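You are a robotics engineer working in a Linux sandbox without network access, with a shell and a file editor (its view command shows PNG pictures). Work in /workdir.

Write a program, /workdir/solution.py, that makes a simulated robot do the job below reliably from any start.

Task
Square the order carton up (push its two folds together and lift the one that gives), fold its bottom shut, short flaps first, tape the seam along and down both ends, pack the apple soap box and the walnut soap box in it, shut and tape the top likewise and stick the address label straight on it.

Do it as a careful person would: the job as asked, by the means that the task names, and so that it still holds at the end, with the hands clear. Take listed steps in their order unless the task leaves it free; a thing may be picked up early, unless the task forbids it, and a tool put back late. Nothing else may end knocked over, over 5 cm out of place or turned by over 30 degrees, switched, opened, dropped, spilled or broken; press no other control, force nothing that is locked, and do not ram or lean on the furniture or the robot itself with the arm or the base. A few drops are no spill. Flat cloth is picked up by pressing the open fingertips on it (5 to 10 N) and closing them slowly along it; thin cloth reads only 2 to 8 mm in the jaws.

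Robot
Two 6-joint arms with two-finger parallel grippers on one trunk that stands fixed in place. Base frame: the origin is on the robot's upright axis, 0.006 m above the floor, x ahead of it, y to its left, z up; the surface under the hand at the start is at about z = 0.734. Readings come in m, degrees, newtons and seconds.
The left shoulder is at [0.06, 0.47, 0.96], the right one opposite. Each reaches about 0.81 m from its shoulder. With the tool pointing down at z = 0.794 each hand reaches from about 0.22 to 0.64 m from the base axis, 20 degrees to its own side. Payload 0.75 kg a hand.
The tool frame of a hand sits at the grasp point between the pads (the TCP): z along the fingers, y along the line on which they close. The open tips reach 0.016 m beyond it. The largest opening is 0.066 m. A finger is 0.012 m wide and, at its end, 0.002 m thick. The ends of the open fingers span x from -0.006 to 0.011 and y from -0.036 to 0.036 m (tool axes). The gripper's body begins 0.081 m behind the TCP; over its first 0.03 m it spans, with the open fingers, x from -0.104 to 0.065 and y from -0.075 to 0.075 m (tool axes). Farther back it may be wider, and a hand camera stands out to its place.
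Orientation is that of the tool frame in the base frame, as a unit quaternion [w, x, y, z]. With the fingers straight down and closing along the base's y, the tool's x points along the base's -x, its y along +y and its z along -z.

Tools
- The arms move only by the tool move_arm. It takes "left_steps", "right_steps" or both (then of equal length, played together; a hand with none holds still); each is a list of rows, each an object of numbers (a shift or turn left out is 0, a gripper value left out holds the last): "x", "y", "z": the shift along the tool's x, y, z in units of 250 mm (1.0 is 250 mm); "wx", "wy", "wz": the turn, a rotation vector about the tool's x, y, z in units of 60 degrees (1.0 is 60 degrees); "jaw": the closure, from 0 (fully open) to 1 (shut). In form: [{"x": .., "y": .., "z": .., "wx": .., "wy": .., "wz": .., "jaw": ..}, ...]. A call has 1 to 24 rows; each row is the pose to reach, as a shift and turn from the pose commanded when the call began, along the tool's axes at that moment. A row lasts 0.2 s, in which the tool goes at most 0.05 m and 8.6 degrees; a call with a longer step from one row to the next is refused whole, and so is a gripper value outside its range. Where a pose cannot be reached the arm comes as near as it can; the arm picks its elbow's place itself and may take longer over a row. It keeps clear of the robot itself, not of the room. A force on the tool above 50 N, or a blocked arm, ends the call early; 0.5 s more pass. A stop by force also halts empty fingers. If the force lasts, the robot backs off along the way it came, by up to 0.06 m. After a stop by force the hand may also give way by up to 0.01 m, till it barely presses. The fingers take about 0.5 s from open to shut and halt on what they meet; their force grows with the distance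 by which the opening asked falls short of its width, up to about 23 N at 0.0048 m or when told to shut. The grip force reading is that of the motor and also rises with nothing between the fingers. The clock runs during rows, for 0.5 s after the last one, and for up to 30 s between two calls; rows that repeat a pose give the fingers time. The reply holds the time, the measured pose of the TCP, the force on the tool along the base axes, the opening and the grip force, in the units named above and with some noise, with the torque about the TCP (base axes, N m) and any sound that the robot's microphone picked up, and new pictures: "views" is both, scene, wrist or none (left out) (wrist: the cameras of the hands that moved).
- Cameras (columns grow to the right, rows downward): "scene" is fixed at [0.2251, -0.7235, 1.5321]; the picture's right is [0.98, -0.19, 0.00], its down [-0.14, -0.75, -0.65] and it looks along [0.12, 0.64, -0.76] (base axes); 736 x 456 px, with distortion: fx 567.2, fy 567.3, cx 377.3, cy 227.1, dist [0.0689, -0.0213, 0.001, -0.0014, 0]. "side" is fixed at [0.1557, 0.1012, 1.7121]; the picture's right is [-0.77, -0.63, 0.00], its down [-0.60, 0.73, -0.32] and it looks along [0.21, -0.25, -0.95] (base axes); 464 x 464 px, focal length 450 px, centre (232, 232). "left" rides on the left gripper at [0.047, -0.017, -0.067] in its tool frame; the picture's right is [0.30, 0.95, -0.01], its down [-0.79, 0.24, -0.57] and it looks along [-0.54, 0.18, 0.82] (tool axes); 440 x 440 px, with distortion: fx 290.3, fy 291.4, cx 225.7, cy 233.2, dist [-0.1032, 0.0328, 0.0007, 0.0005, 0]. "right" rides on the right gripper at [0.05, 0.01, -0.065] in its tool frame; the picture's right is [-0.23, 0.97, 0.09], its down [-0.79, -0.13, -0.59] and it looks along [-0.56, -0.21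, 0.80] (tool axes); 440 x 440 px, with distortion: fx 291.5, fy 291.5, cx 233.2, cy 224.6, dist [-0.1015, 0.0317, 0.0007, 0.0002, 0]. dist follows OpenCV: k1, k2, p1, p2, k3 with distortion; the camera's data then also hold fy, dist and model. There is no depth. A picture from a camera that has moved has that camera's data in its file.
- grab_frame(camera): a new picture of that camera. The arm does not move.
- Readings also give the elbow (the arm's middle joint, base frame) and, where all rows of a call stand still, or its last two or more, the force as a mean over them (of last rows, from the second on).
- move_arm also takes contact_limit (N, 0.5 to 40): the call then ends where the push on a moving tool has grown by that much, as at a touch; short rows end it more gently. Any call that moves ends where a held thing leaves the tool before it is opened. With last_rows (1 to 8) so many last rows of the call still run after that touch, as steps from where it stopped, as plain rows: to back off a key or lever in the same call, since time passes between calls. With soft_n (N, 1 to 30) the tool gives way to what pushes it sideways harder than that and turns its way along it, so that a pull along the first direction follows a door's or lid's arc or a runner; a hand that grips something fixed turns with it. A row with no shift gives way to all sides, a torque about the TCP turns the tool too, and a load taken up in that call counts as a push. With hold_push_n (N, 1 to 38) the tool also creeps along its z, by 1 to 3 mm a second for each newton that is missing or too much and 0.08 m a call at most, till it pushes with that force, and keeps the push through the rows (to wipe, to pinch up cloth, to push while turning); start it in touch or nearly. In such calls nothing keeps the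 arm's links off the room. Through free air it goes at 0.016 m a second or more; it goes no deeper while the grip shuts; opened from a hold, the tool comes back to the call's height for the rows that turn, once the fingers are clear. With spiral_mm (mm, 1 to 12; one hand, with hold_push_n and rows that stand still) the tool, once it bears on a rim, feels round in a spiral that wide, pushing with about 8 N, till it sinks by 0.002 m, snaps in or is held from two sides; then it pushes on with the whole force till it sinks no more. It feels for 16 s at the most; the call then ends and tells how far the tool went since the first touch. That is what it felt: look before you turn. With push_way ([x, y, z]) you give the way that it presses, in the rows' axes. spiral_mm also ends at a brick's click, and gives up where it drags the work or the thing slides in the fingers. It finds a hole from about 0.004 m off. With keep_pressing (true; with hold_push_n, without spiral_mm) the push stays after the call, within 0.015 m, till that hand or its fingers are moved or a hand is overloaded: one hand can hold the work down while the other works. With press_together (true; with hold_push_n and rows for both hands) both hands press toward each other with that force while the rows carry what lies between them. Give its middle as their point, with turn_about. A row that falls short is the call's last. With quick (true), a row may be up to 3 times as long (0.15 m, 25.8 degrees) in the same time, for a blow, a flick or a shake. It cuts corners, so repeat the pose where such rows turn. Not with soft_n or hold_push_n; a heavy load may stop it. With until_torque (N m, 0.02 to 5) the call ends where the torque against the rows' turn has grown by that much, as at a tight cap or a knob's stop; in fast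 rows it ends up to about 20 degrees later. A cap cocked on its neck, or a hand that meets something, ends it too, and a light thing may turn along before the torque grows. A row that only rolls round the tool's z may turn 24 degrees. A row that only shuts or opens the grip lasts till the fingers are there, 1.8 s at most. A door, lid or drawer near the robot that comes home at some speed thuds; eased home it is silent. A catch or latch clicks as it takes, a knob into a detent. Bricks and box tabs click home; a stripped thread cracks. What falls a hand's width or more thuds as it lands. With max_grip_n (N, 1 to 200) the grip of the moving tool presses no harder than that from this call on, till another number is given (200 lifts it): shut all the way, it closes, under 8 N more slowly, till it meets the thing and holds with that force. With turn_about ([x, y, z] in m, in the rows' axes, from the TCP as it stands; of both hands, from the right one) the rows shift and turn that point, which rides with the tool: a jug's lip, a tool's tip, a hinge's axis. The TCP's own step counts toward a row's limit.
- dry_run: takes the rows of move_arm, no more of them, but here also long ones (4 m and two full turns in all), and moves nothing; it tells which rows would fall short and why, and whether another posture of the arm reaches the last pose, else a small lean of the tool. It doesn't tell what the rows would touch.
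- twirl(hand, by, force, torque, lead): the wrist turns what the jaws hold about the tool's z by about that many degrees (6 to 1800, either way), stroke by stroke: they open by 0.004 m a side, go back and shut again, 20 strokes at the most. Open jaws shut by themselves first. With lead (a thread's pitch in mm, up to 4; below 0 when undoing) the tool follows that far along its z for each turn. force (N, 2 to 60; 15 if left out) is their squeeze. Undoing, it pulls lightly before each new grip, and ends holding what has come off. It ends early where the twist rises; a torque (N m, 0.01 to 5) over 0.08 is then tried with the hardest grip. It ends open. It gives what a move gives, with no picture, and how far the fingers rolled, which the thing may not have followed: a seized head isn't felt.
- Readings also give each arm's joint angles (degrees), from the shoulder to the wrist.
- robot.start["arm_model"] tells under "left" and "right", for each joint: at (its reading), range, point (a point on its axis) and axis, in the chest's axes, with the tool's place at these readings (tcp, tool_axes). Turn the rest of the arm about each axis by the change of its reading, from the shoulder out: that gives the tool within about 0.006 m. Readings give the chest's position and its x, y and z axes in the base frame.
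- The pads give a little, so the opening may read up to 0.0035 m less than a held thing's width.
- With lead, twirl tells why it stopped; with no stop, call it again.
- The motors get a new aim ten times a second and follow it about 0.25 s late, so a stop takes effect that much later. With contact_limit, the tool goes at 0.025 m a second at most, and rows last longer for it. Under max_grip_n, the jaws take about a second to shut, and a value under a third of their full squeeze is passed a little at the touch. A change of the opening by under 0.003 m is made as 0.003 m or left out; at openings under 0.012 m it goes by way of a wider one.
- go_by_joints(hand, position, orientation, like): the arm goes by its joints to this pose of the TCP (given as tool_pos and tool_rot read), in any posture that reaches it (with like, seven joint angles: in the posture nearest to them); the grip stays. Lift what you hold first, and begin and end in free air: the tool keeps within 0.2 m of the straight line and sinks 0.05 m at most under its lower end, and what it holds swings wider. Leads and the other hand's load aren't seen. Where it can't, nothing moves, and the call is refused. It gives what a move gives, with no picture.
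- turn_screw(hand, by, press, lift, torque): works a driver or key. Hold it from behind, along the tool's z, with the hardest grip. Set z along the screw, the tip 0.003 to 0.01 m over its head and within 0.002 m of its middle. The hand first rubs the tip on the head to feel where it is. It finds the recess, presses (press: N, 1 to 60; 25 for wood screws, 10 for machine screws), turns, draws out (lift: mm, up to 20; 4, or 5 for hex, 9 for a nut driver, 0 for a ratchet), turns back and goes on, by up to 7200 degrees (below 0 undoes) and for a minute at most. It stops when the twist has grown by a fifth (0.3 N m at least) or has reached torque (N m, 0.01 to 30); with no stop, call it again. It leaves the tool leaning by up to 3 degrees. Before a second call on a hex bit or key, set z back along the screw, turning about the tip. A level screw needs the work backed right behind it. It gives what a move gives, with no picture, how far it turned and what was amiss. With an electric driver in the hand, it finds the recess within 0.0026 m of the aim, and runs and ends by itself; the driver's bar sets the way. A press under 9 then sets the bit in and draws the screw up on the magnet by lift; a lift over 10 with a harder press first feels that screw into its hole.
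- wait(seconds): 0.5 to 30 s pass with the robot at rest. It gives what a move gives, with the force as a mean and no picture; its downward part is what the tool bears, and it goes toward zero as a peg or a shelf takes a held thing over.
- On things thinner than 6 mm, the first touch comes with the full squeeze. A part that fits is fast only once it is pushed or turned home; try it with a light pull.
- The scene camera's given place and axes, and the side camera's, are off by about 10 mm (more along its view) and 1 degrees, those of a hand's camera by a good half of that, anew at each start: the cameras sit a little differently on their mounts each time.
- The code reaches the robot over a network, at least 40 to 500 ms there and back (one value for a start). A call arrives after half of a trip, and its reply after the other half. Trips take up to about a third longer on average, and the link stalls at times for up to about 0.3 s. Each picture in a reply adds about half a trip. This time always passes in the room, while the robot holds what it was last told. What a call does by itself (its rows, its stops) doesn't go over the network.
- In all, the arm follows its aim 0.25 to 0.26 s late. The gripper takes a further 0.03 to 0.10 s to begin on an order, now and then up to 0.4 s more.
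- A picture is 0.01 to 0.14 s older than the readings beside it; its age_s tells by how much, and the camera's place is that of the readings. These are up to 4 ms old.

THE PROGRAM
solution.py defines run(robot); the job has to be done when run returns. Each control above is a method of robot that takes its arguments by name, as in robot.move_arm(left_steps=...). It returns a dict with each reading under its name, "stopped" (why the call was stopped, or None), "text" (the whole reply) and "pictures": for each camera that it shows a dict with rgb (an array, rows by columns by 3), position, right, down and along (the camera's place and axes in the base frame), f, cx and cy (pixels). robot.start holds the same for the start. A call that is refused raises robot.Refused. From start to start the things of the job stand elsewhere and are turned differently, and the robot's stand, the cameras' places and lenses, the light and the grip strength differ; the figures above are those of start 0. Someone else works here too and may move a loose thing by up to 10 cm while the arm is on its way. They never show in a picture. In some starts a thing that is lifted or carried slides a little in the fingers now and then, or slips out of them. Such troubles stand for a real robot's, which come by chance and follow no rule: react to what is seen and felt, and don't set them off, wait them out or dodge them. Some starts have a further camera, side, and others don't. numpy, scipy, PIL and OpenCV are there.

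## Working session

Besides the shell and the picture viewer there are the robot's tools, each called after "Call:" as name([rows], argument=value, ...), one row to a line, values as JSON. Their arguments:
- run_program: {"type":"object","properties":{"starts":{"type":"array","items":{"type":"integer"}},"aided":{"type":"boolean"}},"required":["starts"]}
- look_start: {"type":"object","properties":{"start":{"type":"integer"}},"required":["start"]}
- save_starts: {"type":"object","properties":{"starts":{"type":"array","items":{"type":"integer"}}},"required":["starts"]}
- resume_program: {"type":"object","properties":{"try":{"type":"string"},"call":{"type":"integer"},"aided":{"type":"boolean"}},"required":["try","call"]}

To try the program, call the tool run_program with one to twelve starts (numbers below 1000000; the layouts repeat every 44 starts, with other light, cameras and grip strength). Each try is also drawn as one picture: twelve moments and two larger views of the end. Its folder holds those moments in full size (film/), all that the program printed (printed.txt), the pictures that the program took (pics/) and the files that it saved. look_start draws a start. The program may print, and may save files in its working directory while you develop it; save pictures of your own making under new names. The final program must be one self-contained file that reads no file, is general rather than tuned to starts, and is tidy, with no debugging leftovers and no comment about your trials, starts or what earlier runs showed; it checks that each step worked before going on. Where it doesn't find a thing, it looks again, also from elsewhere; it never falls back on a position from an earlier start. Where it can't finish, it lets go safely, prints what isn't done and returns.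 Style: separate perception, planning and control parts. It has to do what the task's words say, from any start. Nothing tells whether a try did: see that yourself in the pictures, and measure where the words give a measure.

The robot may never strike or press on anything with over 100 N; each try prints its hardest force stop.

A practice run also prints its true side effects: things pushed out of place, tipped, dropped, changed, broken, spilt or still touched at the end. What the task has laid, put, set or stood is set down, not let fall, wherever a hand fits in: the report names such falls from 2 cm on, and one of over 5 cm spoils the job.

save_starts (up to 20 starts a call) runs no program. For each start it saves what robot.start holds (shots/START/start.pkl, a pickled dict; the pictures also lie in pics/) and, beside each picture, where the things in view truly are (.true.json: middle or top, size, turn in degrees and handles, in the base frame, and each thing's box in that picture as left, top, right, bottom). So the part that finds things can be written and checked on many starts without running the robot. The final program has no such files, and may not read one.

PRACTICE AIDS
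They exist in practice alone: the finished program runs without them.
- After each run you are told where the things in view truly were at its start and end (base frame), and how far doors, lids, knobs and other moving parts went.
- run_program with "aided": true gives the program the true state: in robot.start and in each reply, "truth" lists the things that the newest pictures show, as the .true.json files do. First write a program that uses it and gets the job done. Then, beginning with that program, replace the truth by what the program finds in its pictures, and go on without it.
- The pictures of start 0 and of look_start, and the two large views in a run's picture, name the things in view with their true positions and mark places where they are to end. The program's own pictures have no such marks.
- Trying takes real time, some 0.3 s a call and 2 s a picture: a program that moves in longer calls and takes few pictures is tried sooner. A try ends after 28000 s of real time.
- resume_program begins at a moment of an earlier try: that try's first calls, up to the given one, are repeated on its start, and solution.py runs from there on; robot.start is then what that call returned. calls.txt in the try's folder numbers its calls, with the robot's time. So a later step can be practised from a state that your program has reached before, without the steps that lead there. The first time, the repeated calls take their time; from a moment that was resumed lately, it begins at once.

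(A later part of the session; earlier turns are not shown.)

Call:
run_program(starts=[2211,2212,2219,2220,2221,2222,2223,2224,2225], aided=true)

```text
start 2211: the program ran to its end; ended at 1473 s after 696 calls; force stops 0; side effects: none; picture: runs/126_start2211/film.png
truly, at the start (base frame, m): order carton middle [0.363, -0.004, 0.738], turned -84.0 degrees; apple soap box middle [0.301, 0.303, 0.751], turned -150.0 degrees; order carton inside top [0.319, -0.009, 0.814], turned -84.0 degrees; walnut soap box middle [0.36, 0.153, 0.751], turned -86.0 degrees; address label middle [0.46, 0.245, 0.811], turned -86.0 degrees; label feeder middle [0.486, 0.248, 0.773], turned -86.0 degrees; order carton left bottom flap middle [0.275, 0.022, 0.744], turned to 0.0 degrees (shut 90.0, open 0.0); order carton front bottom flap middle [0.275, -0.013, 0.738], turned to 0.0 degrees (shut 90.0, open 0.0); order carton back bottom flap middle [0.29, -0.162, 0.747], turned to 0.0 degrees (shut 90.0, open 0.0); order carton left wall middle [0.36, 0.031, 0.744], turned to 2.0 degrees (shut 90.0, open 0.0); order carton back wall middle [0.378, -0.153, 0.747], turned to 178.0 degrees (shut 90.0, open 0.0); order carton left top flap middle [0.444, 0.039, 0.744], turned to 0.0 degrees (shut 90.0, open 0.0); order carton front top flap middle [0.452, 0.004, 0.738], turned to 0.0 degrees (shut 90.0, open 0.0); order carton back top flap middle [0.466, -0.145, 0.747], turned to 0.0 degrees (shut 90.0, open 0.0)
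truly, at the end (base frame, m): order carton middle [0.457, -0.036, 0.788], turned -40.0 degrees; address label middle [0.403, -0.092, 0.841], turned -131.0 degrees; red tape gun middle [0.402, -0.404, 0.765], turned -24.0 degrees; label feeder middle [0.486, 0.248, 0.773], turned -86.0 degrees
truly, parts that move: order carton left bottom flap turns from 90 (shut) to 0 (open) degrees: 0 at the start, 0 to 156.5 on the way, 89.9 at the end; order carton front bottom flap turns from 90 (shut) to 0 (open) degrees: 0 at the start, 0 to 90.5 on the way, 90 at the end; order carton back bottom flap turns from 90 (shut) to 0 (open) degrees: 0 at the start, 0 to 90.4 on the way, 90 at the end; order carton left wall turns from 90 (shut) to 0 (open) degrees: 2 at the start, 2 to 135 on the way, 87.5 at the end; order carton back wall turns from 90 (shut) to 0 (open) degrees: 178 at the start, 45 to 178 on the way, 92.5 at the end; order carton left top flap turns from 90 (shut) to 0 (open) degrees: 0 at the start, 0 to 155.8 on the way, 93.2 at the end; order carton front top flap turns from 90 (shut) to 0 (open) degrees: 0 at the start, 0 to 90.4 on the way, 90.4 at the end; order carton back top flap turns from 90 (shut) to 0 (open) degrees: 0 at the start, -0.9 to 90.5 on the way, 90.4 at the end
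clock 1473 calls 696 cpu 135 MB 308

start 2212: the program ran to its end; ended at 1480 s after 774 calls; force stops 0; side effects: none; picture: runs/126_start2212/film.png
truly, at the start (base frame, m): order carton middle [0.419, -0.272, 0.732], turned -76.0 degrees; apple soap box middle [0.407, 0.004, 0.745], turned 90.0 degrees; order carton inside top [0.376, -0.283, 0.808], turned -76.0 degrees; walnut soap box middle [0.506, 0.127, 0.745], turned -142.0 degrees; address label middle [0.602, 0.031, 0.805], turned -80.0 degrees; order carton left bottom flap middle [0.328, -0.259, 0.738], turned to 0.0 degrees (shut 90.0, open 0.0); order carton front bottom flap middle [0.333, -0.294, 0.732], turned to 0.0 degrees (shut 90.0, open 0.0); order carton left wall middle [0.411, -0.238, 0.738], turned to 2.0 degrees (shut 90.0, open 0.0); order carton left top flap middle [0.493, -0.218, 0.738], turned to 0.0 degrees (shut 90.0, open 0.0); order carton back bottom flap middle [0.369, -0.439, 0.741], turned to 0.0 degrees (shut 90.0, open 0.0); order carton front top flap middle [0.505, -0.251, 0.732], turned to 0.0 degrees (shut 90.0, open 0.0); label feeder middle [0.628, 0.035, 0.767], turned -80.0 degrees; order carton back wall middle [0.455, -0.418, 0.741], turned to 178.0 degrees (shut 90.0, open 0.0); order carton right bottom flap middle [0.381, -0.473, 0.734], turned to -0.0 degrees (shut 90.0, open 0.0); order carton right wall middle [0.464, -0.452, 0.734], turned to 2.0 degrees (shut 90.0, open 0.0); order carton back top flap middle [0.542, -0.396, 0.741], turned to 0.0 degrees (shut 90.0, open 0.0)
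truly, at the end (base frame, m): order carton middle [0.445, -0.049, 0.782], turned -37.0 degrees; address label middle [0.4, -0.11, 0.835], turned -127.0 degrees; red tape gun middle [0.434, -0.604, 0.759], turned -28.0 degrees
truly, parts that move: order carton left bottom flap turns from 90 (shut) to 0 (open) degrees: 0 at the start, 0 to 155.6 on the way, 89.8 at the end; order carton front bottom flap turns from 90 (shut) to 0 (open) degrees: 0 at the start, -0.1 to 90.4 on the way, 90 at the end; order carton left wall turns from 90 (shut) to 0 (open) degrees: 2 at the start, 2 to 135 on the way, 87.6 at the end; order carton left top flap turns from 90 (shut) to 0 (open) degrees: 0 at the start, 0 to 155.2 on the way, 93.1 at the end; order carton back bottom flap turns from 90 (shut) to 0 (open) degrees: 0 at the start, 0 to 90.4 on the way, 90.1 at the end; order carton front top flap turns from 90 (shut) to 0 (open) degrees: 0 at the start, -2.4 to 90.4 on the way, 90.2 at the end; order carton back wall turns from 90 (shut) to 0 (open) degrees: 178 at the start, 45 to 178 on the way, 92.4 at the end; order carton right bottom flap turns from 90 (shut) to 0 (open) degrees: -0 at the start, -0 to 155.9 on the way, 89.8 at the end
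clock 1480 calls 774 cpu 169 MB 310

start 2219: the program ran to its end; ended at 1316 s after 712 calls; force stops 0; side effects: none; picture: runs/126_start2219/film.png
truly, at the start (base frame, m): order carton middle [0.421, -0.115, 0.733], turned -71.0 degrees; apple soap box middle [0.374, 0.269, 0.746], turned -87.0 degrees; order carton inside top [0.379, -0.13, 0.81], turned -71.0 degrees; walnut soap box middle [0.372, 0.069, 0.746], turned -80.0 degrees; address label middle [0.484, 0.128, 0.806], turned -99.0 degrees; order carton left bottom flap middle [0.329, -0.11, 0.739], turned to 0.0 degrees (shut 90.0, open 0.0); order carton front bottom flap middle [0.337, -0.145, 0.733], turned to 0.0 degrees (shut 90.0, open 0.0); order carton left wall middle [0.409, -0.082, 0.739], turned to 2.0 degrees (shut 90.0, open 0.0); order carton back bottom flap middle [0.387, -0.286, 0.742], turned to 0.0 degrees (shut 90.0, open 0.0); order carton back wall middle [0.47, -0.257, 0.742], turned to 178.0 degrees (shut 90.0, open 0.0); order carton right bottom flap middle [0.402, -0.318, 0.736], turned to -0.0 degrees (shut 90.0, open 0.0); order carton left top flap middle [0.489, -0.054, 0.739], turned to 0.0 degrees (shut 90.0, open 0.0); order carton front top flap middle [0.504, -0.086, 0.733], turned to 0.0 degrees (shut 90.0, open 0.0); label feeder middle [0.509, 0.124, 0.769], turned -99.0 degrees; order carton right wall middle [0.482, -0.29, 0.736], turned to 2.0 degrees (shut 90.0, open 0.0); order carton back top flap middle [0.554, -0.227, 0.742], turned to 0.0 degrees (shut 90.0, open 0.0)
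truly, at the end (base frame, m): order carton middle [0.454, -0.047, 0.784], turned -38.0 degrees; address label middle [0.403, -0.106, 0.836], turned -129.0 degrees
truly, parts that move: order carton left bottom flap turns from 90 (shut) to 0 (open) degrees: 0 at the start, 0 to 155.8 on the way, 89.8 at the end; order carton front bottom flap turns from 90 (shut) to 0 (open) degrees: 0 at the start, 0 to 90.4 on the way, 90 at the end; order carton left wall turns from 90 (shut) to 0 (open) degrees: 2 at the start, 2 to 135 on the way, 88.1 at the end; order carton back bottom flap turns from 90 (shut) to 0 (open) degrees: 0 at the start, 0 to 90.4 on the way, 90 at the end; order carton back wall turns from 90 (shut) to 0 (open) degrees: 178 at the start, 45 to 178 on the way, 91.9 at the end; order carton right bottom flap turns from 90 (shut) to 0 (open) degrees: -0 at the start, -0 to 156.2 on the way, 89.7 at the end; order carton left top flap turns from 90 (shut) to 0 (open) degrees: 0 at the start, 0 to 155.5 on the way, 92.4 at the end; order carton front top flap turns from 90 (shut) to 0 (open) degrees: 0 at the start, -1.1 to 90.4 on the way, 90.3 at the end
clock 1316 calls 712 cpu 150 MB 304

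start 2220: the program ran to its end; ended at 3300 s after 1456 calls; force stops 1, the hardest at 50 N; side effects: none; picture: runs/126_start2220/film.png
truly, at the start (base frame, m): apple soap box middle [0.339, 0.048, 0.757], turned 92.0 degrees; order carton inside top [0.221, -0.206, 0.821], turned -90.0 degrees; walnut soap box middle [0.264, 0.154, 0.757], turned -78.0 degrees; address label middle [0.526, 0.08, 0.817], turned -111.0 degrees; label feeder middle [0.55, 0.07, 0.78], turned -111.0 degrees; order carton front top flap middle [0.355, -0.207, 0.744], turned to 0.0 degrees (shut 90.0, open 0.0); order carton left top flap middle [0.351, -0.172, 0.751], turned to 0.0 degrees (shut 90.0, open 0.0); order carton back top flap middle [0.354, -0.357, 0.753], turned to 0.0 degrees (shut 90.0, open 0.0); order carton left wall middle [0.266, -0.171, 0.751], turned to 2.0 degrees (shut 90.0, open 0.0); order carton back wall middle [0.266, -0.356, 0.753], turned to 178.0 degrees (shut 90.0, open 0.0); order carton right top flap middle [0.35, -0.392, 0.747], turned to -0.0 degrees (shut 90.0, open 0.0); order carton right wall middle [0.266, -0.392, 0.747], turned to 2.0 degrees (shut 90.0, open 0.0); order carton left bottom flap middle [0.181, -0.171, 0.751], turned to 0.0 degrees (shut 90.0, open 0.0); order carton back bottom flap middle [0.177, -0.356, 0.753], turned to 0.0 degrees (shut 90.0, open 0.0); carton leaflet middle [0.689, -0.345, 0.875], turned -97.0 degrees; red tape gun middle [0.379, -0.553, 0.771], turned -25.0 degrees
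truly, at the end (base frame, m): order carton middle [0.46, -0.038, 0.795], turned -40.0 degrees; address label middle [0.411, -0.092, 0.847], turned -131.0 degrees; red tape gun middle [0.376, -0.552, 0.771], turned -25.0 degrees
truly, parts that move: order carton front top flap turns from 90 (shut) to 0 (open) degrees: 0 at the start, -1.1 to 90.4 on the way, 90.4 at the end; order carton left top flap turns from 90 (shut) to 0 (open) degrees: 0 at the start, 0 to 155.1 on the way, 93.5 at the end; order carton back top flap turns from 90 (shut) to 0 (open) degrees: 0 at the start, -0.7 to 90.5 on the way, 90.3 at the end; order carton left wall turns from 90 (shut) to 0 (open) degrees: 2 at the start, 2 to 135 on the way, 87.9 at the end; order carton back wall turns from 90 (shut) to 0 (open) degrees: 178 at the start, 45 to 178 on the way, 92.1 at the end; order carton right top flap turns from 90 (shut) to 0 (open) degrees: -0 at the start, -0 to 143.4 on the way, 91 at the end; order carton right wall turns from 90 (shut) to 0 (open) degrees: 2 at the start, 2 to 135 on the way, 87.9 at the end; order carton left bottom flap turns from 90 (shut) to 0 (open) degrees: 0 at the start, 0 to 155.9 on the way, 89.9 at the end
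step 1 Trouble('stopped in row 1 (left hand): the force on the tool passed its limit at 50 N (the readings 
step 8 Trouble('the carton is not to be seen')
step 8 Trouble('the carton is not to be seen')
step 8 Trouble('the carton is not to be seen')
step 8 Trouble('the carton is not to be seen')
clock 3300 calls 1456 cpu 685 MB 316

start 2221: the program ran to its end; ended at 1439 s after 733 calls; force stops 0; side effects: none; picture: runs/126_start2221/film.png
truly, at the start (base frame, m): order carton middle [0.362, -0.169, 0.732], turned -95.0 degrees; apple soap box middle [0.376, 0.055, 0.745], turned 170.0 degrees; order carton inside top [0.317, -0.165, 0.809], turned -95.0 degrees; walnut soap box middle [0.313, 0.167, 0.745], turned -44.0 degrees; address label middle [0.587, 0.05, 0.806], turned -86.0 degrees; order carton back top flap middle [0.438, -0.326, 0.741], turned to 0.0 degrees (shut 90.0, open 0.0); order carton back wall middle [0.349, -0.318, 0.741], turned to 178.0 degrees (shut 90.0, open 0.0); order carton right top flap middle [0.431, -0.36, 0.735], turned to -0.0 degrees (shut 90.0, open 0.0); order carton right wall middle [0.347, -0.354, 0.735], turned to 2.0 degrees (shut 90.0, open 0.0); order carton front top flap middle [0.45, -0.176, 0.732], turned to 0.0 degrees (shut 90.0, open 0.0); order carton left top flap middle [0.449, -0.141, 0.739], turned to 0.0 degrees (shut 90.0, open 0.0); order carton left wall middle [0.364, -0.134, 0.739], turned to 2.0 degrees (shut 90.0, open 0.0); order carton back bottom flap middle [0.261, -0.311, 0.741], turned to 0.0 degrees (shut 90.0, open 0.0); order carton right bottom flap middle [0.262, -0.347, 0.735], turned to -0.0 degrees (shut 90.0, open 0.0); order carton front bottom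 flap middle [0.273, -0.162, 0.732], turned to 0.0 degrees (shut 90.0, open 0.0); order carton left bottom flap middle [0.28, -0.127, 0.739], turned to 0.0 degrees (shut 90.0, open 0.0)
truly, at the end (base frame, m): order carton middle [0.458, -0.059, 0.783], turned -38.0 degrees; address label middle [0.409, -0.117, 0.835], turned -131.0 degrees; red tape gun middle [0.389, -0.604, 0.759], turned -18.0 degrees; order carton back wall middle [0.367, -0.183, 0.783], turned to 92.6 degrees (shut 90.0, open 0.0)
truly, parts that move: order carton back top flap turns from 90 (shut) to 0 (open) degrees: 0 at the start, -0.2 to 90.4 on the way, 90.4 at the end; order carton back wall turns from 90 (shut) to 0 (open) degrees: 178 at the start, 45 to 178 on the way, 92.6 at the end; order carton right top flap turns from 90 (shut) to 0 (open) degrees: -0 at the start, -0 to 156.4 on the way, 93.7 at the end; order carton right wall turns from 90 (shut) to 0 (open) degrees: 2 at the start, 2 to 135 on the way, 87.4 at the end; order carton front top flap turns from 90 (shut) to 0 (open) degrees: 0 at the start, -1.4 to 90.4 on the way, 90.4 at the end; order carton left top flap turns from 90 (shut) to 0 (open) degrees: 0 at the start, 0 to 155.8 on the way, 93 at the end; order carton left wall turns from 90 (shut) to 0 (open) degrees: 2 at the start, 2 to 135 on the way, 87.4 at the end; order carton back bottom flap turns from 90 (shut) to 0 (open) degrees: 0 at the start, 0 to 90.5 on the way, 90 at the end
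clock 1439 calls 733 cpu 147 MB 312

start 2222: the program ran to its end; ended at 1496 s after 740 calls; force stops 0; side effects: none; picture: runs/126_start2222/film.png
truly, at the start (base frame, m): order carton middle [0.409, -0.08, 0.745], turned -82.0 degrees; apple soap box middle [0.371, 0.185, 0.758], turned -46.0 degrees; order carton inside top [0.364, -0.086, 0.821], turned -82.0 degrees; walnut soap box middle [0.38, 0.32, 0.758], turned -165.0 degrees; address label middle [0.55, 0.186, 0.818], turned -93.0 degrees; order carton left bottom flap middle [0.319, -0.058, 0.751], turned to 0.0 degrees (shut 90.0, open 0.0); order carton front bottom flap middle [0.321, -0.093, 0.745], turned to 0.0 degrees (shut 90.0, open 0.0); order carton left wall middle [0.404, -0.045, 0.751], turned to 2.0 degrees (shut 90.0, open 0.0); order carton back bottom flap middle [0.342, -0.241, 0.754], turned to 0.0 degrees (shut 90.0, open 0.0); order carton back wall middle [0.43, -0.228, 0.754], turned to 178.0 degrees (shut 90.0, open 0.0); order carton left top flap middle [0.488, -0.033, 0.751], turned to 0.0 degrees (shut 90.0, open 0.0); order carton front top flap middle [0.497, -0.067, 0.745], turned to 0.0 degrees (shut 90.0, open 0.0); order carton right bottom flap middle [0.351, -0.275, 0.747], turned to -0.0 degrees (shut 90.0, open 0.0); order carton right wall middle [0.435, -0.263, 0.747], turned to 2.0 degrees (shut 90.0, open 0.0); order carton back top flap middle [0.518, -0.216, 0.754], turned to 0.0 degrees (shut 90.0, open 0.0); order carton right top flap middle [0.519, -0.251, 0.747], turned to -0.0 degrees (shut 90.0, open 0.0)
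truly, at the end (base frame, m): order carton middle [0.461, -0.035, 0.795], turned -41.0 degrees; address label middle [0.408, -0.094, 0.848], turned -130.0 degrees; red tape gun middle [0.419, -0.46, 0.772], turned 55.0 degrees
truly, parts that move: order carton left bottom flap turns from 90 (shut) to 0 (open) degrees: 0 at the start, 0 to 155.8 on the way, 89.9 at the end; order carton front bottom flap turns from 90 (shut) to 0 (open) degrees: 0 at the start, 0 to 90.4 on the way, 90.1 at the end; order carton left wall turns from 90 (shut) to 0 (open) degrees: 2 at the start, 2 to 135 on the way, 87.4 at the end; order carton back bottom flap turns from 90 (shut) to 0 (open) degrees: 0 at the start, 0 to 90.4 on the way, 90.1 at the end; order carton back wall turns from 90 (shut) to 0 (open) degrees: 178 at the start, 45 to 178 on the way, 92.6 at the end; order carton left top flap turns from 90 (shut) to 0 (open) degrees: 0 at the start, 0 to 155.7 on the way, 93.5 at the end; order carton front top flap turns from 90 (shut) to 0 (open) degrees: 0 at the start, 0 to 90.4 on the way, 90.4 at the end; order carton right bottom flap turns from 90 (shut) to 0 (open) degrees: -0 at the start, -0 to 156.4 on the way, 89.8 at the end
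clock 1496 calls 740 cpu 156 MB 306

start 2223: the program ran to its end; ended at 1379 s after 739 calls; force stops 0; side effects: none; picture: runs/126_start2223/film.png
truly, at the start (base frame, m): order carton middle [0.412, -0.203, 0.739], turned -92.0 degrees; apple soap box middle [0.33, 0.032, 0.752], turned -86.0 degrees; order carton inside top [0.367, -0.202, 0.816], turned -92.0 degrees; walnut soap box middle [0.41, 0.123, 0.752], turned -126.0 degrees; address label middle [0.55, 0.067, 0.812], turned -93.0 degrees; label feeder middle [0.576, 0.066, 0.775], turned -93.0 degrees; order carton left bottom flap middle [0.328, -0.166, 0.746], turned to 0.0 degrees (shut 90.0, open 0.0); order carton front bottom flap middle [0.323, -0.201, 0.739], turned to 0.0 degrees (shut 90.0, open 0.0); order carton left wall middle [0.413, -0.168, 0.746], turned to 2.0 degrees (shut 90.0, open 0.0); order carton back bottom flap middle [0.319, -0.35, 0.748], turned to 0.0 degrees (shut 90.0, open 0.0); order carton back wall middle [0.408, -0.353, 0.748], turned to 178.0 degrees (shut 90.0, open 0.0); order carton left top flap middle [0.498, -0.17, 0.746], turned to 0.0 degrees (shut 90.0, open 0.0); order carton front top flap middle [0.501, -0.206, 0.739], turned to 0.0 degrees (shut 90.0, open 0.0); order carton right bottom flap middle [0.322, -0.386, 0.742], turned to -0.0 degrees (shut 90.0, open 0.0); order carton right wall middle [0.407, -0.388, 0.742], turned to 2.0 degrees (shut 90.0, open 0.0); order carton back top flap middle [0.496, -0.356, 0.748], turned to 0.0 degrees (shut 90.0, open 0.0)
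truly, at the end (base frame, m): order carton middle [0.462, -0.036, 0.79], turned -40.0 degrees; address label middle [0.407, -0.095, 0.842], turned -130.0 degrees; red tape gun middle [0.421, -0.57, 0.766], turned -47.0 degrees
truly, parts that move: order carton left bottom flap turns from 90 (shut) to 0 (open) degrees: 0 at the start, 0 to 155.4 on the way, 89.9 at the end; order carton front bottom flap turns from 90 (shut) to 0 (open) degrees: 0 at the start, 0 to 90.4 on the way, 90.1 at the end; order carton left wall turns from 90 (shut) to 0 (open) degrees: 2 at the start, 2 to 135 on the way, 87.4 at the end; order carton back bottom flap turns from 90 (shut) to 0 (open) degrees: 0 at the start, 0 to 90.4 on the way, 90.1 at the end; order carton back wall turns from 90 (shut) to 0 (open) degrees: 178 at the start, 45 to 178 on the way, 92.6 at the end; order carton left top flap turns from 90 (shut) to 0 (open) degrees: 0 at the start, 0 to 155.6 on the way, 93.5 at the end; order carton front top flap turns from 90 (shut) to 0 (open) degrees: 0 at the start, -1.8 to 90.4 on the way, 90.4 at the end; order carton right bottom flap turns from 90 (shut) to 0 (open) degrees: -0 at the start, -0 to 156.4 on the way, 89.8 at the end
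clock 1379 calls 739 cpu 156 MB 319

start 2224: the program ran to its end; ended at 1762 s after 779 calls; force stops 0; side effects: none; picture: runs/126_start2224/film.png
truly, at the start (base frame, m): order carton middle [0.346, -0.158, 0.74], turned -89.0 degrees; apple soap box middle [0.371, 0.052, 0.754], turned -1.0 degrees; order carton inside top [0.302, -0.159, 0.817], turned -89.0 degrees; walnut soap box middle [0.403, 0.244, 0.754], turned -90.0 degrees; address label middle [0.579, 0.07, 0.814], turned -106.0 degrees; order carton left wall middle [0.346, -0.123, 0.747], turned to 2.0 degrees (shut 90.0, open 0.0); order carton left bottom flap middle [0.261, -0.124, 0.747], turned to 0.0 degrees (shut 90.0, open 0.0); order carton front bottom flap middle [0.257, -0.159, 0.74], turned to 0.0 degrees (shut 90.0, open 0.0); order carton left top flap middle [0.43, -0.121, 0.747], turned to 0.0 degrees (shut 90.0, open 0.0); order carton front top flap middle [0.435, -0.156, 0.74], turned to 0.0 degrees (shut 90.0, open 0.0); order carton back wall middle [0.349, -0.308, 0.75], turned to 178.0 degrees (shut 90.0, open 0.0); order carton back bottom flap middle [0.26, -0.309, 0.75], turned to 0.0 degrees (shut 90.0, open 0.0); order carton back top flap middle [0.438, -0.306, 0.75], turned to 0.0 degrees (shut 90.0, open 0.0); label feeder middle [0.604, 0.063, 0.776], turned -106.0 degrees
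truly, at the end (base frame, m): order carton middle [0.458, -0.032, 0.791], turned -38.0 degrees; address label middle [0.408, -0.093, 0.843], turned -128.0 degrees; red tape gun middle [0.423, -0.557, 0.768], turned -3.0 degrees
truly, parts that move: order carton left wall turns from 90 (shut) to 0 (open) degrees: 2 at the start, 2 to 135 on the way, 87.4 at the end; order carton left bottom flap turns from 90 (shut) to 0 (open) degrees: 0 at the start, 0 to 155.2 on the way, 89.7 at the end; order carton front bottom flap turns from 90 (shut) to 0 (open) degrees: 0 at the start, 0 to 90.4 on the way, 90.1 at the end; order carton left top flap turns from 90 (shut) to 0 (open) degrees: 0 at the start, 0 to 155.6 on the way, 93.3 at the end; order carton front top flap turns from 90 (shut) to 0 (open) degrees: 0 at the start, -0.7 to 90.4 on the way, 90.4 at the end; order carton back wall turns from 90 (shut) to 0 (open) degrees: 178 at the start, 45 to 178 on the way, 92.6 at the end; order carton back bottom flap turns from 90 (shut) to 0 (open) degrees: 0 at the start, 0 to 90.5 on the way, 90 at the end; order carton back top flap turns from 90 (shut) to 0 (open) degrees: 0 at the start, -1.2 to 90.4 on the way, 90.4 at the end
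step 10 Trouble("the tape doesn't run off in one piece")
clock 1762 calls 779 cpu 134 MB 306

start 2225: the program ran to its end; ended at 1506 s after 746 calls; force stops 0; side effects: none; picture: runs/126_start2225/film.png
truly, at the start (base frame, m): order carton middle [0.402, -0.103, 0.739], turned -78.0 degrees; apple soap box middle [0.268, 0.3, 0.752], turned -109.0 degrees; order carton inside top [0.359, -0.111, 0.815], turned -78.0 degrees; walnut soap box middle [0.331, 0.121, 0.752], turned 71.0 degrees; address label middle [0.538, 0.143, 0.812], turned -97.0 degrees; order carton left bottom flap middle [0.312, -0.085, 0.745], turned to 0.0 degrees (shut 90.0, open 0.0); order carton front bottom flap middle [0.315, -0.12, 0.739], turned to 0.0 degrees (shut 90.0, open 0.0); order carton left wall middle [0.395, -0.068, 0.745], turned to 2.0 degrees (shut 90.0, open 0.0); label feeder middle [0.564, 0.14, 0.774], turned -97.0 degrees; order carton back bottom flap middle [0.345, -0.267, 0.748], turned to 0.0 degrees (shut 90.0, open 0.0); order carton left top flap middle [0.478, -0.051, 0.745], turned to 0.0 degrees (shut 90.0, open 0.0); order carton back wall middle [0.432, -0.249, 0.748], turned to 178.0 degrees (shut 90.0, open 0.0); order carton front top flap middle [0.489, -0.085, 0.739], turned to 0.0 degrees (shut 90.0, open 0.0); order carton right bottom flap middle [0.356, -0.301, 0.741], turned to -0.0 degrees (shut 90.0, open 0.0); order carton right wall middle [0.439, -0.284, 0.741], turned to 2.0 degrees (shut 90.0, open 0.0); order carton back top flap middle [0.519, -0.232, 0.748], turned to 0.0 degrees (shut 90.0, open 0.0)
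truly, at the end (base frame, m): order carton middle [0.472, -0.03, 0.789], turned -42.0 degrees; address label middle [0.418, -0.085, 0.842], turned -134.0 degrees; red tape gun middle [0.475, -0.481, 0.766], turned 8.0 degrees
truly, parts that move: order carton left bottom flap turns from 90 (shut) to 0 (open) degrees: 0 at the start, 0 to 156.2 on the way, 89.9 at the end; order carton front bottom flap turns from 90 (shut) to 0 (open) degrees: 0 at the start, 0 to 90.5 on the way, 90.2 at the end; order carton left wall turns from 90 (shut) to 0 (open) degrees: 2 at the start, 2 to 134.6 on the way, 87.7 at the end; order carton back bottom flap turns from 90 (shut) to 0 (open) degrees: 0 at the start, 0 to 90.5 on the way, 90.2 at the end; order carton left top flap turns from 90 (shut) to 0 (open) degrees: 0 at the start, 0 to 156 on the way, 93.2 at the end; order carton back wall turns from 90 (shut) to 0 (open) degrees: 178 at the start, 45.4 to 178 on the way, 92.3 at the end; order carton front top flap turns from 90 (shut) to 0 (open) degrees: 0 at the start, -3.2 to 90.4 on the way, 90.4 at the end; order carton right bottom flap turns from 90 (shut) to 0 (open) degrees: -0 at the start, -0 to 156 on the way, 89.9 at the end
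clock 1506 calls 746 cpu 167 MB 315
```

```bash
cd /workdir && ls runs/ | tail -20 && grep -c "" runs/126_start2220/dbg.txt && grep -n "come loose" runs/126*/dbg.txt
```

```text
119_start2213
119_start2214
119_start2215
119_start2217
119_start2218
120_start2217
121_start2217
122_start2217
123_start2217
124_start2217
125_start2217
126_start2211
126_start2212
126_start2219
126_start2220
126_start2221
126_start2222
126_start2223
126_start2224
126_start2225
460
runs/126_start2212/dbg.txt:182:521 990s ! come loose
runs/126_start2212/dbg.txt:183:528 1003s ! come loose
runs/126_start2220/dbg.txt:93:276 560s ! come loose
runs/126_start2220/dbg.txt:94:283 574s ! come loose
runs/126_start2220/dbg.txt:368:1166 2681s ! come loose
runs/126_start2220/dbg.txt:369:1173 2694s ! come loose
runs/126_start2222/dbg.txt:174:502 1022s ! come loose
runs/126_start2223/dbg.txt:168:488 914s ! come loose
runs/126_start2223/dbg.txt:169:495 926s ! come loose
```

```bash
cd /workdir && cat src/80_job.py src/90_run.py
```

```text
# ======================================================================================
# The job
# ======================================================================================

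TABLE_GUESS = 0.737
SEARCHES = {  # where on the table to search: the thing at the middle of that area, its half size, turns and step
    "carton": (LyingCarton(0.39, -0.13, -90, TABLE_GUESS), (0.22, 0.3), (42, 3.5), 0.012),
    "leaflet": (Leaflet(0.75, -0.15, -90, TABLE_GUESS), (0.2, 0.4), (40, 4), 0.012),
    "feeder": (Feeder(0.5, 0.15, -90, TABLE_GUESS), (0.27, 0.4), (64, 8), 0.009),
    "gun": (Gun(0.46, -0.55, 10, TABLE_GUESS), (0.22, 0.22), (77, 7), 0.009),
    **{name: (Soap(0.45, 0.1, 0, TABLE_GUESS).changed(tint=tint), (0.3, 0.45), (84, 12), 0.007) for name, tint in Soap.tints.items()}}


class Worker:
    """Looking and reaching, as all steps of the job use them."""

    def __init__(self, robot):
        self.robot, self.things, self.views = robot, {}, []
        self.carried = {}  # for a hand: the name of a thing, how it lay, and the hand's pose on it
        self.calibration = Calibration(robot.start["pictures"])
        self.fixed = [name for name in self.calibration.cameras if name not in HANDS]
        self.arms = Arms(robot, self.calibration.arms)
        self.planner = Planner(self.arms, self.things)
        self.mounts = {hand: inverse(self.arms.read_pose(hand)) @ self.view(hand, robot.start).given for hand in HANDS}

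    def view(self, camera, reply=None, margin=0.008):
        picture = (reply or self.robot.grab_frame(camera=camera))["pictures"][camera]
        joints, gaps = ({hand: read(hand) for hand in HANDS} for read in (self.arms.joints, self.arms.opening))
        return self.calibration.prepare(View(camera, picture, joints, gaps), margin)

    def look(self, *hands, margin=0.008):
        return [self.view(camera, margin=margin) for camera in (*self.fixed, *hands)]

    def go(self, hand, q, gap=None):
        gap = self.arms.gap[hand] if gap is None else gap
        if abs(q - self.arms.goal[hand]).max() > 0.002 or gap != self.arms.gap[hand]:
            laden = len(self.arms.load[hand].half) > 0
            path, room = self.planner.route(hand, q, np.maximum((self.arms.gap[hand], gap), laden * self.arms.opening(hand)))
            self.arms.travel(hand, path, gap, np.clip((room[1:] + room[:-1]) / 0.06, 0.4, 0.6 if laden else 1.0))

    def approach(self, motion):
        """Bring the hands to where a motion begins, the one whose place is free first."""
        moves = list(zip(motion.hands, (q[0] for q in motion.q), motion.keys[0].gap))
        moves.sort(key=lambda move: -self.arms.models[move[0]].boxes(*move[1:]).clearance(self.arms.boxes(OTHER[move[0]])))
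        for move in moves:
            self.go(*move)

    def park(self, *hands):
        for hand in hands:
            q = np.radians([-25 if hand == "right" else 0, -62, 150, 0, 55, 0])
            if abs(q - self.arms.goal[hand]).max() > 0.01:
                self.go(hand, q)
                self.arms.restate(hand)

    def look_at(self, hand, target, distances=(0.25, 0.4), slant=0.4, way=-UP):
        poses = self.planner.viewpoints(hand, self.mounts[hand], target, distances, slant, 250, way)
        self.approach(self.planner.choose("look there", poses, margin=0.03))
        return self.view(hand)

    def search(self, name, views):
        thing, half, turns, step = SEARCHES[name]
        table = self.things["carton"].table if self.things else TABLE_GUESS
        return locate(turned(thing.changed(table=table), *turns), views, half, step, 5)

    def showing(self, name, views):
        """The views, less the parts in which other things stand in front of this one."""
        others = sum((thing.solids() for other, thing in self.things.items() if other != name), Boxes())
        return [view.past(others, self.things[name].solids().corners().mean((0, 1))) for view in views]

    def in_place(self, name, *hands):
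        """Do the cameras, from where they are, show a thing about where it is expected?"""
        views = self.showing(name, self.look(*hands))
        return convincing(follow(self.things[name], views, 0), views)

    def track(self, name, *hands, **expected):
        """Find a thing where it is expected, else round about, else from other places. Gives it as it is now."""
        thing = self.things[name] = self.things[name].changed(**expected)
        self.views = self.look(*hands)
        for wide in (0, 1, 1, 2, 2):
            views = self.showing(name, self.views)
            found = follow(thing, views, wide)
            CMP(name, found, views)  #D
            if convincing(found, views):
                self.things[name] = found
                return found
            if wide:
                free = [hand for hand in HANDS if self.arms.free(hand)]
                if not free:
                    break
                hand = min(free, key=lambda hand: np.linalg.norm(Arm(hand).shoulder - thing.place) - 0.2 * (hand in hands))
                self.park(*set(free) - {hand})
                close = self.look_at(hand, thing.solids().corners().mean((0, 1)), (0.3, 0.45))
                self.park(hand)
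                self.views = [close] + self.look()
        raise Trouble(f"the {name} is not to be seen")

    def track_after(self, name, motion, **expected):
        """Find a thing where a motion should have left it."""
        T = motion.keys[-1].work.T[0] @ inverse(motion.keys[0].work.T[0]) @ self.things[name].T
        return self.track(name, *motion.hands, x=T[0, 3], y=T[1, 3], yaw=azimuth(T[:3, 0]), **expected)

    def notice_changes(self):
        """Has a loose thing gone from its place to another one that the last views show?"""
        moved = False
        for name in {*LOOSE, "feeder"} & set(self.things):
            thing, views = self.things[name], self.showing(name, self.views)
            if not convincing(thing, views):
                found = follow(thing, views, 1)
                if convincing(found, views) and apart(found, thing) > 0.012 and agreement(found, views)[0] > 0.6:
                    D("moved!", name); CMP(name, found, views)  #D
                    self.things[name], moved = found, True
        return moved

    def reach(self, purpose, name, make, **choices):
        """Choose a motion on a thing and go to its start. Look again from there, and start anew if anything has moved."""
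        for _ in range(4):
            before = self.things[name]
            motion = self.planner.choose(purpose, self.planner.options(name, before, make, **choices), [name])
            D(purpose, {k: v for k, v in motion.choice.items() if np.isscalar(v) or k == 'styles'}, motion.cost)  #D
            self.approach(motion)
            if apart(before, self.track(name, *filter(self.arms.free, motion.hands))) < 0.01 and not self.notice_changes():
                self.approach(motion)  # a hand may have gone to look
                motion = next(alternatives(make, self.things[name], **only(motion.choice)))
                self.arms.start(motion)
                return motion
        raise Trouble(f"the {name} doesn't stay where it is")

    def holds(self, hand, thing):
        return abs(self.arms.opening(hand) + 0.001 - thing.breadth) < 0.006

    def take_hold(self, hand, name):
        self.arms.grip(hand, self.things[name].squeeze)
        if not self.holds(hand, self.things[name]):
            raise Trouble(f"the {name} is not between the fingers")

    def take(self, name, **skill):
        motion = self.reach(f"take the {name}", name, **skill)
        hand, thing = motion.hands[0], self.things[name]
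        self.arms.play(motion, 0)
        self.arms.true_up([hand])
        self.take_hold(hand, name)
        self.carried[hand] = name, self.things.pop(name), motion.grip
        self.arms.carry(hand, thing.solids().at(inverse(thing.T @ motion.grip)), thing.weight)
        self.arms.play(motion, 1)

    def put_back(self, hand):
        """Lay what the hand carries where it lay, or else find where it has fallen."""
        name, thing, grip = self.carried[hand]
        if self.holds(hand, thing):
            ways = alternatives(laying, thing=close_to(thing), hand=[hand], grip=[grip])
            motion = self.planner.choose(f"put the {name} back", ways, margin=0)
            self.approach(motion)
            self.arms.true_up([hand])
            self.arms.play(motion, 0)
            self.things[name] = motion.choice["thing"]
        else:
            motion, below = None, self.arms.pose(hand) @ inverse(grip)
            self.things[name] = thing.changed(x=below[0, 3], y=below[1, 3], yaw=azimuth(below[:3, 0]))
        del self.carried[hand]
        self.arms.release(hand, thing.gap)
        if motion:
            self.arms.play(motion, 1)

    def withdraw(self):
        """Stop pushing, let go of what is not being carried, and draw the hands back from whatever they touch."""
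        with suppress(Trouble):  # a stop ends the push as well
            self.arms.play(self.arms.here(HANDS).to(force=0, rows=4))
        for hand in HANDS:
            if self.arms.free(hand) and self.arms.opening(hand) > self.arms.gap[hand] + 0.003:
                self.arms.release(hand, min(self.arms.opening(hand) + 0.02, OPEN))
            if self.arms.boxes(hand).clearance(self.planner.obstacles([hand])) < 0.015:
                self.arms.play(self.planner.retreat(hand))

    def let_go(self):
        """From whatever the hands were doing, put down what they carry and bring them clear."""
        self.withdraw()
        self.park(*set(HANDS) - set(self.carried))
        for hand in list(self.carried):
            self.put_back(hand)
            self.park(hand)

    def calibration_views(self, hand, carton, count=7):
        """Pictures of the flat carton from postures that differ as much as they can."""
        postures = np.zeros((0, 6))
        for farthest, slant in ((0.45, 0.6), (0.55, 0.8), (0.62, 0.9), (0.7, 0.9)):
            if len(postures) < 30:
                poses = self.planner.viewpoints(hand, self.mounts[hand], carton.middle[:3, 3], (farthest - 0.17, farthest), slant, 400)
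                q = np.reshape([motion.q[0][0] for motion in self.planner.feasible(poses, margin=0.05)], (-1, 6))
                postures = np.vstack([postures, q[(headroom(q) > 10) & (abs(q[:, 3]) < 1.7) & (abs(q[:, 4]) > 0.25)]])
        chosen = [postures[0]]
        for _ in range(count):
            chosen.append(postures[np.linalg.norm((postures[:, None] - chosen) * [2, 2, 2, 1, 1.5, 0.6], axis=2).min(1).argmax()])
        views = []
        for q in sorted(chosen[1:], key=lambda q: q[5]):
            self.go(hand, q)
            views.append(self.view(hand, margin=0.025))
        self.park(hand)
        return views

    def calibrate(self):
        """Find the errors of the arms' and cameras' readings, and the table's height, from the flat carton."""
        self.things.clear()
        first = self.search("carton", [self.view(self.fixed[0], self.robot.start, 0.025)])
        self.things.update(carton=first, unexplored=Unexplored(0, 0, 0, TABLE_GUESS))
        for hand in HANDS:
            self.arms.restate(hand)
        self.park(*HANDS)
        for enough in (0.72, 0.62, 0.5):
            views = self.look(margin=0.025)
            finds = [refine(first, views[:1])] + [self.search("carton", [view]) for view in views]
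            carton = max(finds, key=lambda find: max(evidence(find, [view]) for view in views) * resemblance(find, views))
            for hand in HANDS:
                views += self.calibration_views(hand, carton)
            carton = self.calibration.begin(carton, views, self.mounts)
            CMP("carton", carton, views)  #D
            if all(agreement(carton, [view for view in views if view.name == hand])[0] > enough for hand in HANDS):
                self.things["carton"] = self.calibration.balance(carton, views)
                return views
            self.calibration.adopt(0 * self.calibration.x)
            first = carton
        raise Trouble("the flat carton is not to be found")

    def survey(self):
        """Find all the things and the table's edge, and refine the calibration on them."""
        earlier = self.calibrate()
        views, missing, table = self.look(), list(SEARCHES)[1:], self.things["carton"].table
        for scatter in (0, 0.1, 0.1):
            for hand, spots in (("left", ((0.42, 0.28), (0.42, 0.05))), ("right", ((0.46, -0.53),))):
                spots = self.planner.random.uniform(-scatter, scatter, 2) + spots
                views += [self.look_at(hand, np.array([x, y, table]), (0.4, 0.48), 0.25) for x, y in spots]
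                self.park(hand)
            for name in list(missing):
                thing = self.search(name, views)
                CMP(name, thing, views)  #D
                if convincing(thing, views):
                    self.things[name] = thing
                    missing.remove(name)
            if not missing:
                break
        if set(missing) - {"leaflet"}:
            raise Trouble("not to be found: " + ", ".join(missing))
        del self.things["unexplored"]
        things = self.calibration.improve(list(self.things.values()), earlier + views, (3, 2, 1.5, 1))
        self.things.update(zip(list(self.things), things))
        self.planner.table_edge = table_edge(things, earlier + views)
        D("edge", self.planner.table_edge[:2, [0, 3]].ravel())  #D


def run(robot):
    job = Job(robot)

    def succeeds(*actions):
        try:
            for action in actions:
                action()
        except Exception as trouble:  # whatever has gone wrong, the hands must end up clear
            D(traceback.format_exc())  #D
            print("Trouble:", trouble)
            return False
        return True

    for k, (_, step) in enumerate(job.steps()):
        if not succeeds(step) and not any(succeeds(job.recover, step) for _ in range(5)):
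            succeeds(job.let_go) or succeeds(job.withdraw)
            print("Not done:", "; ".join(words for words, _ in job.steps()[k:]))
            return
    print("The carton is packed, taped and labelled.")
```

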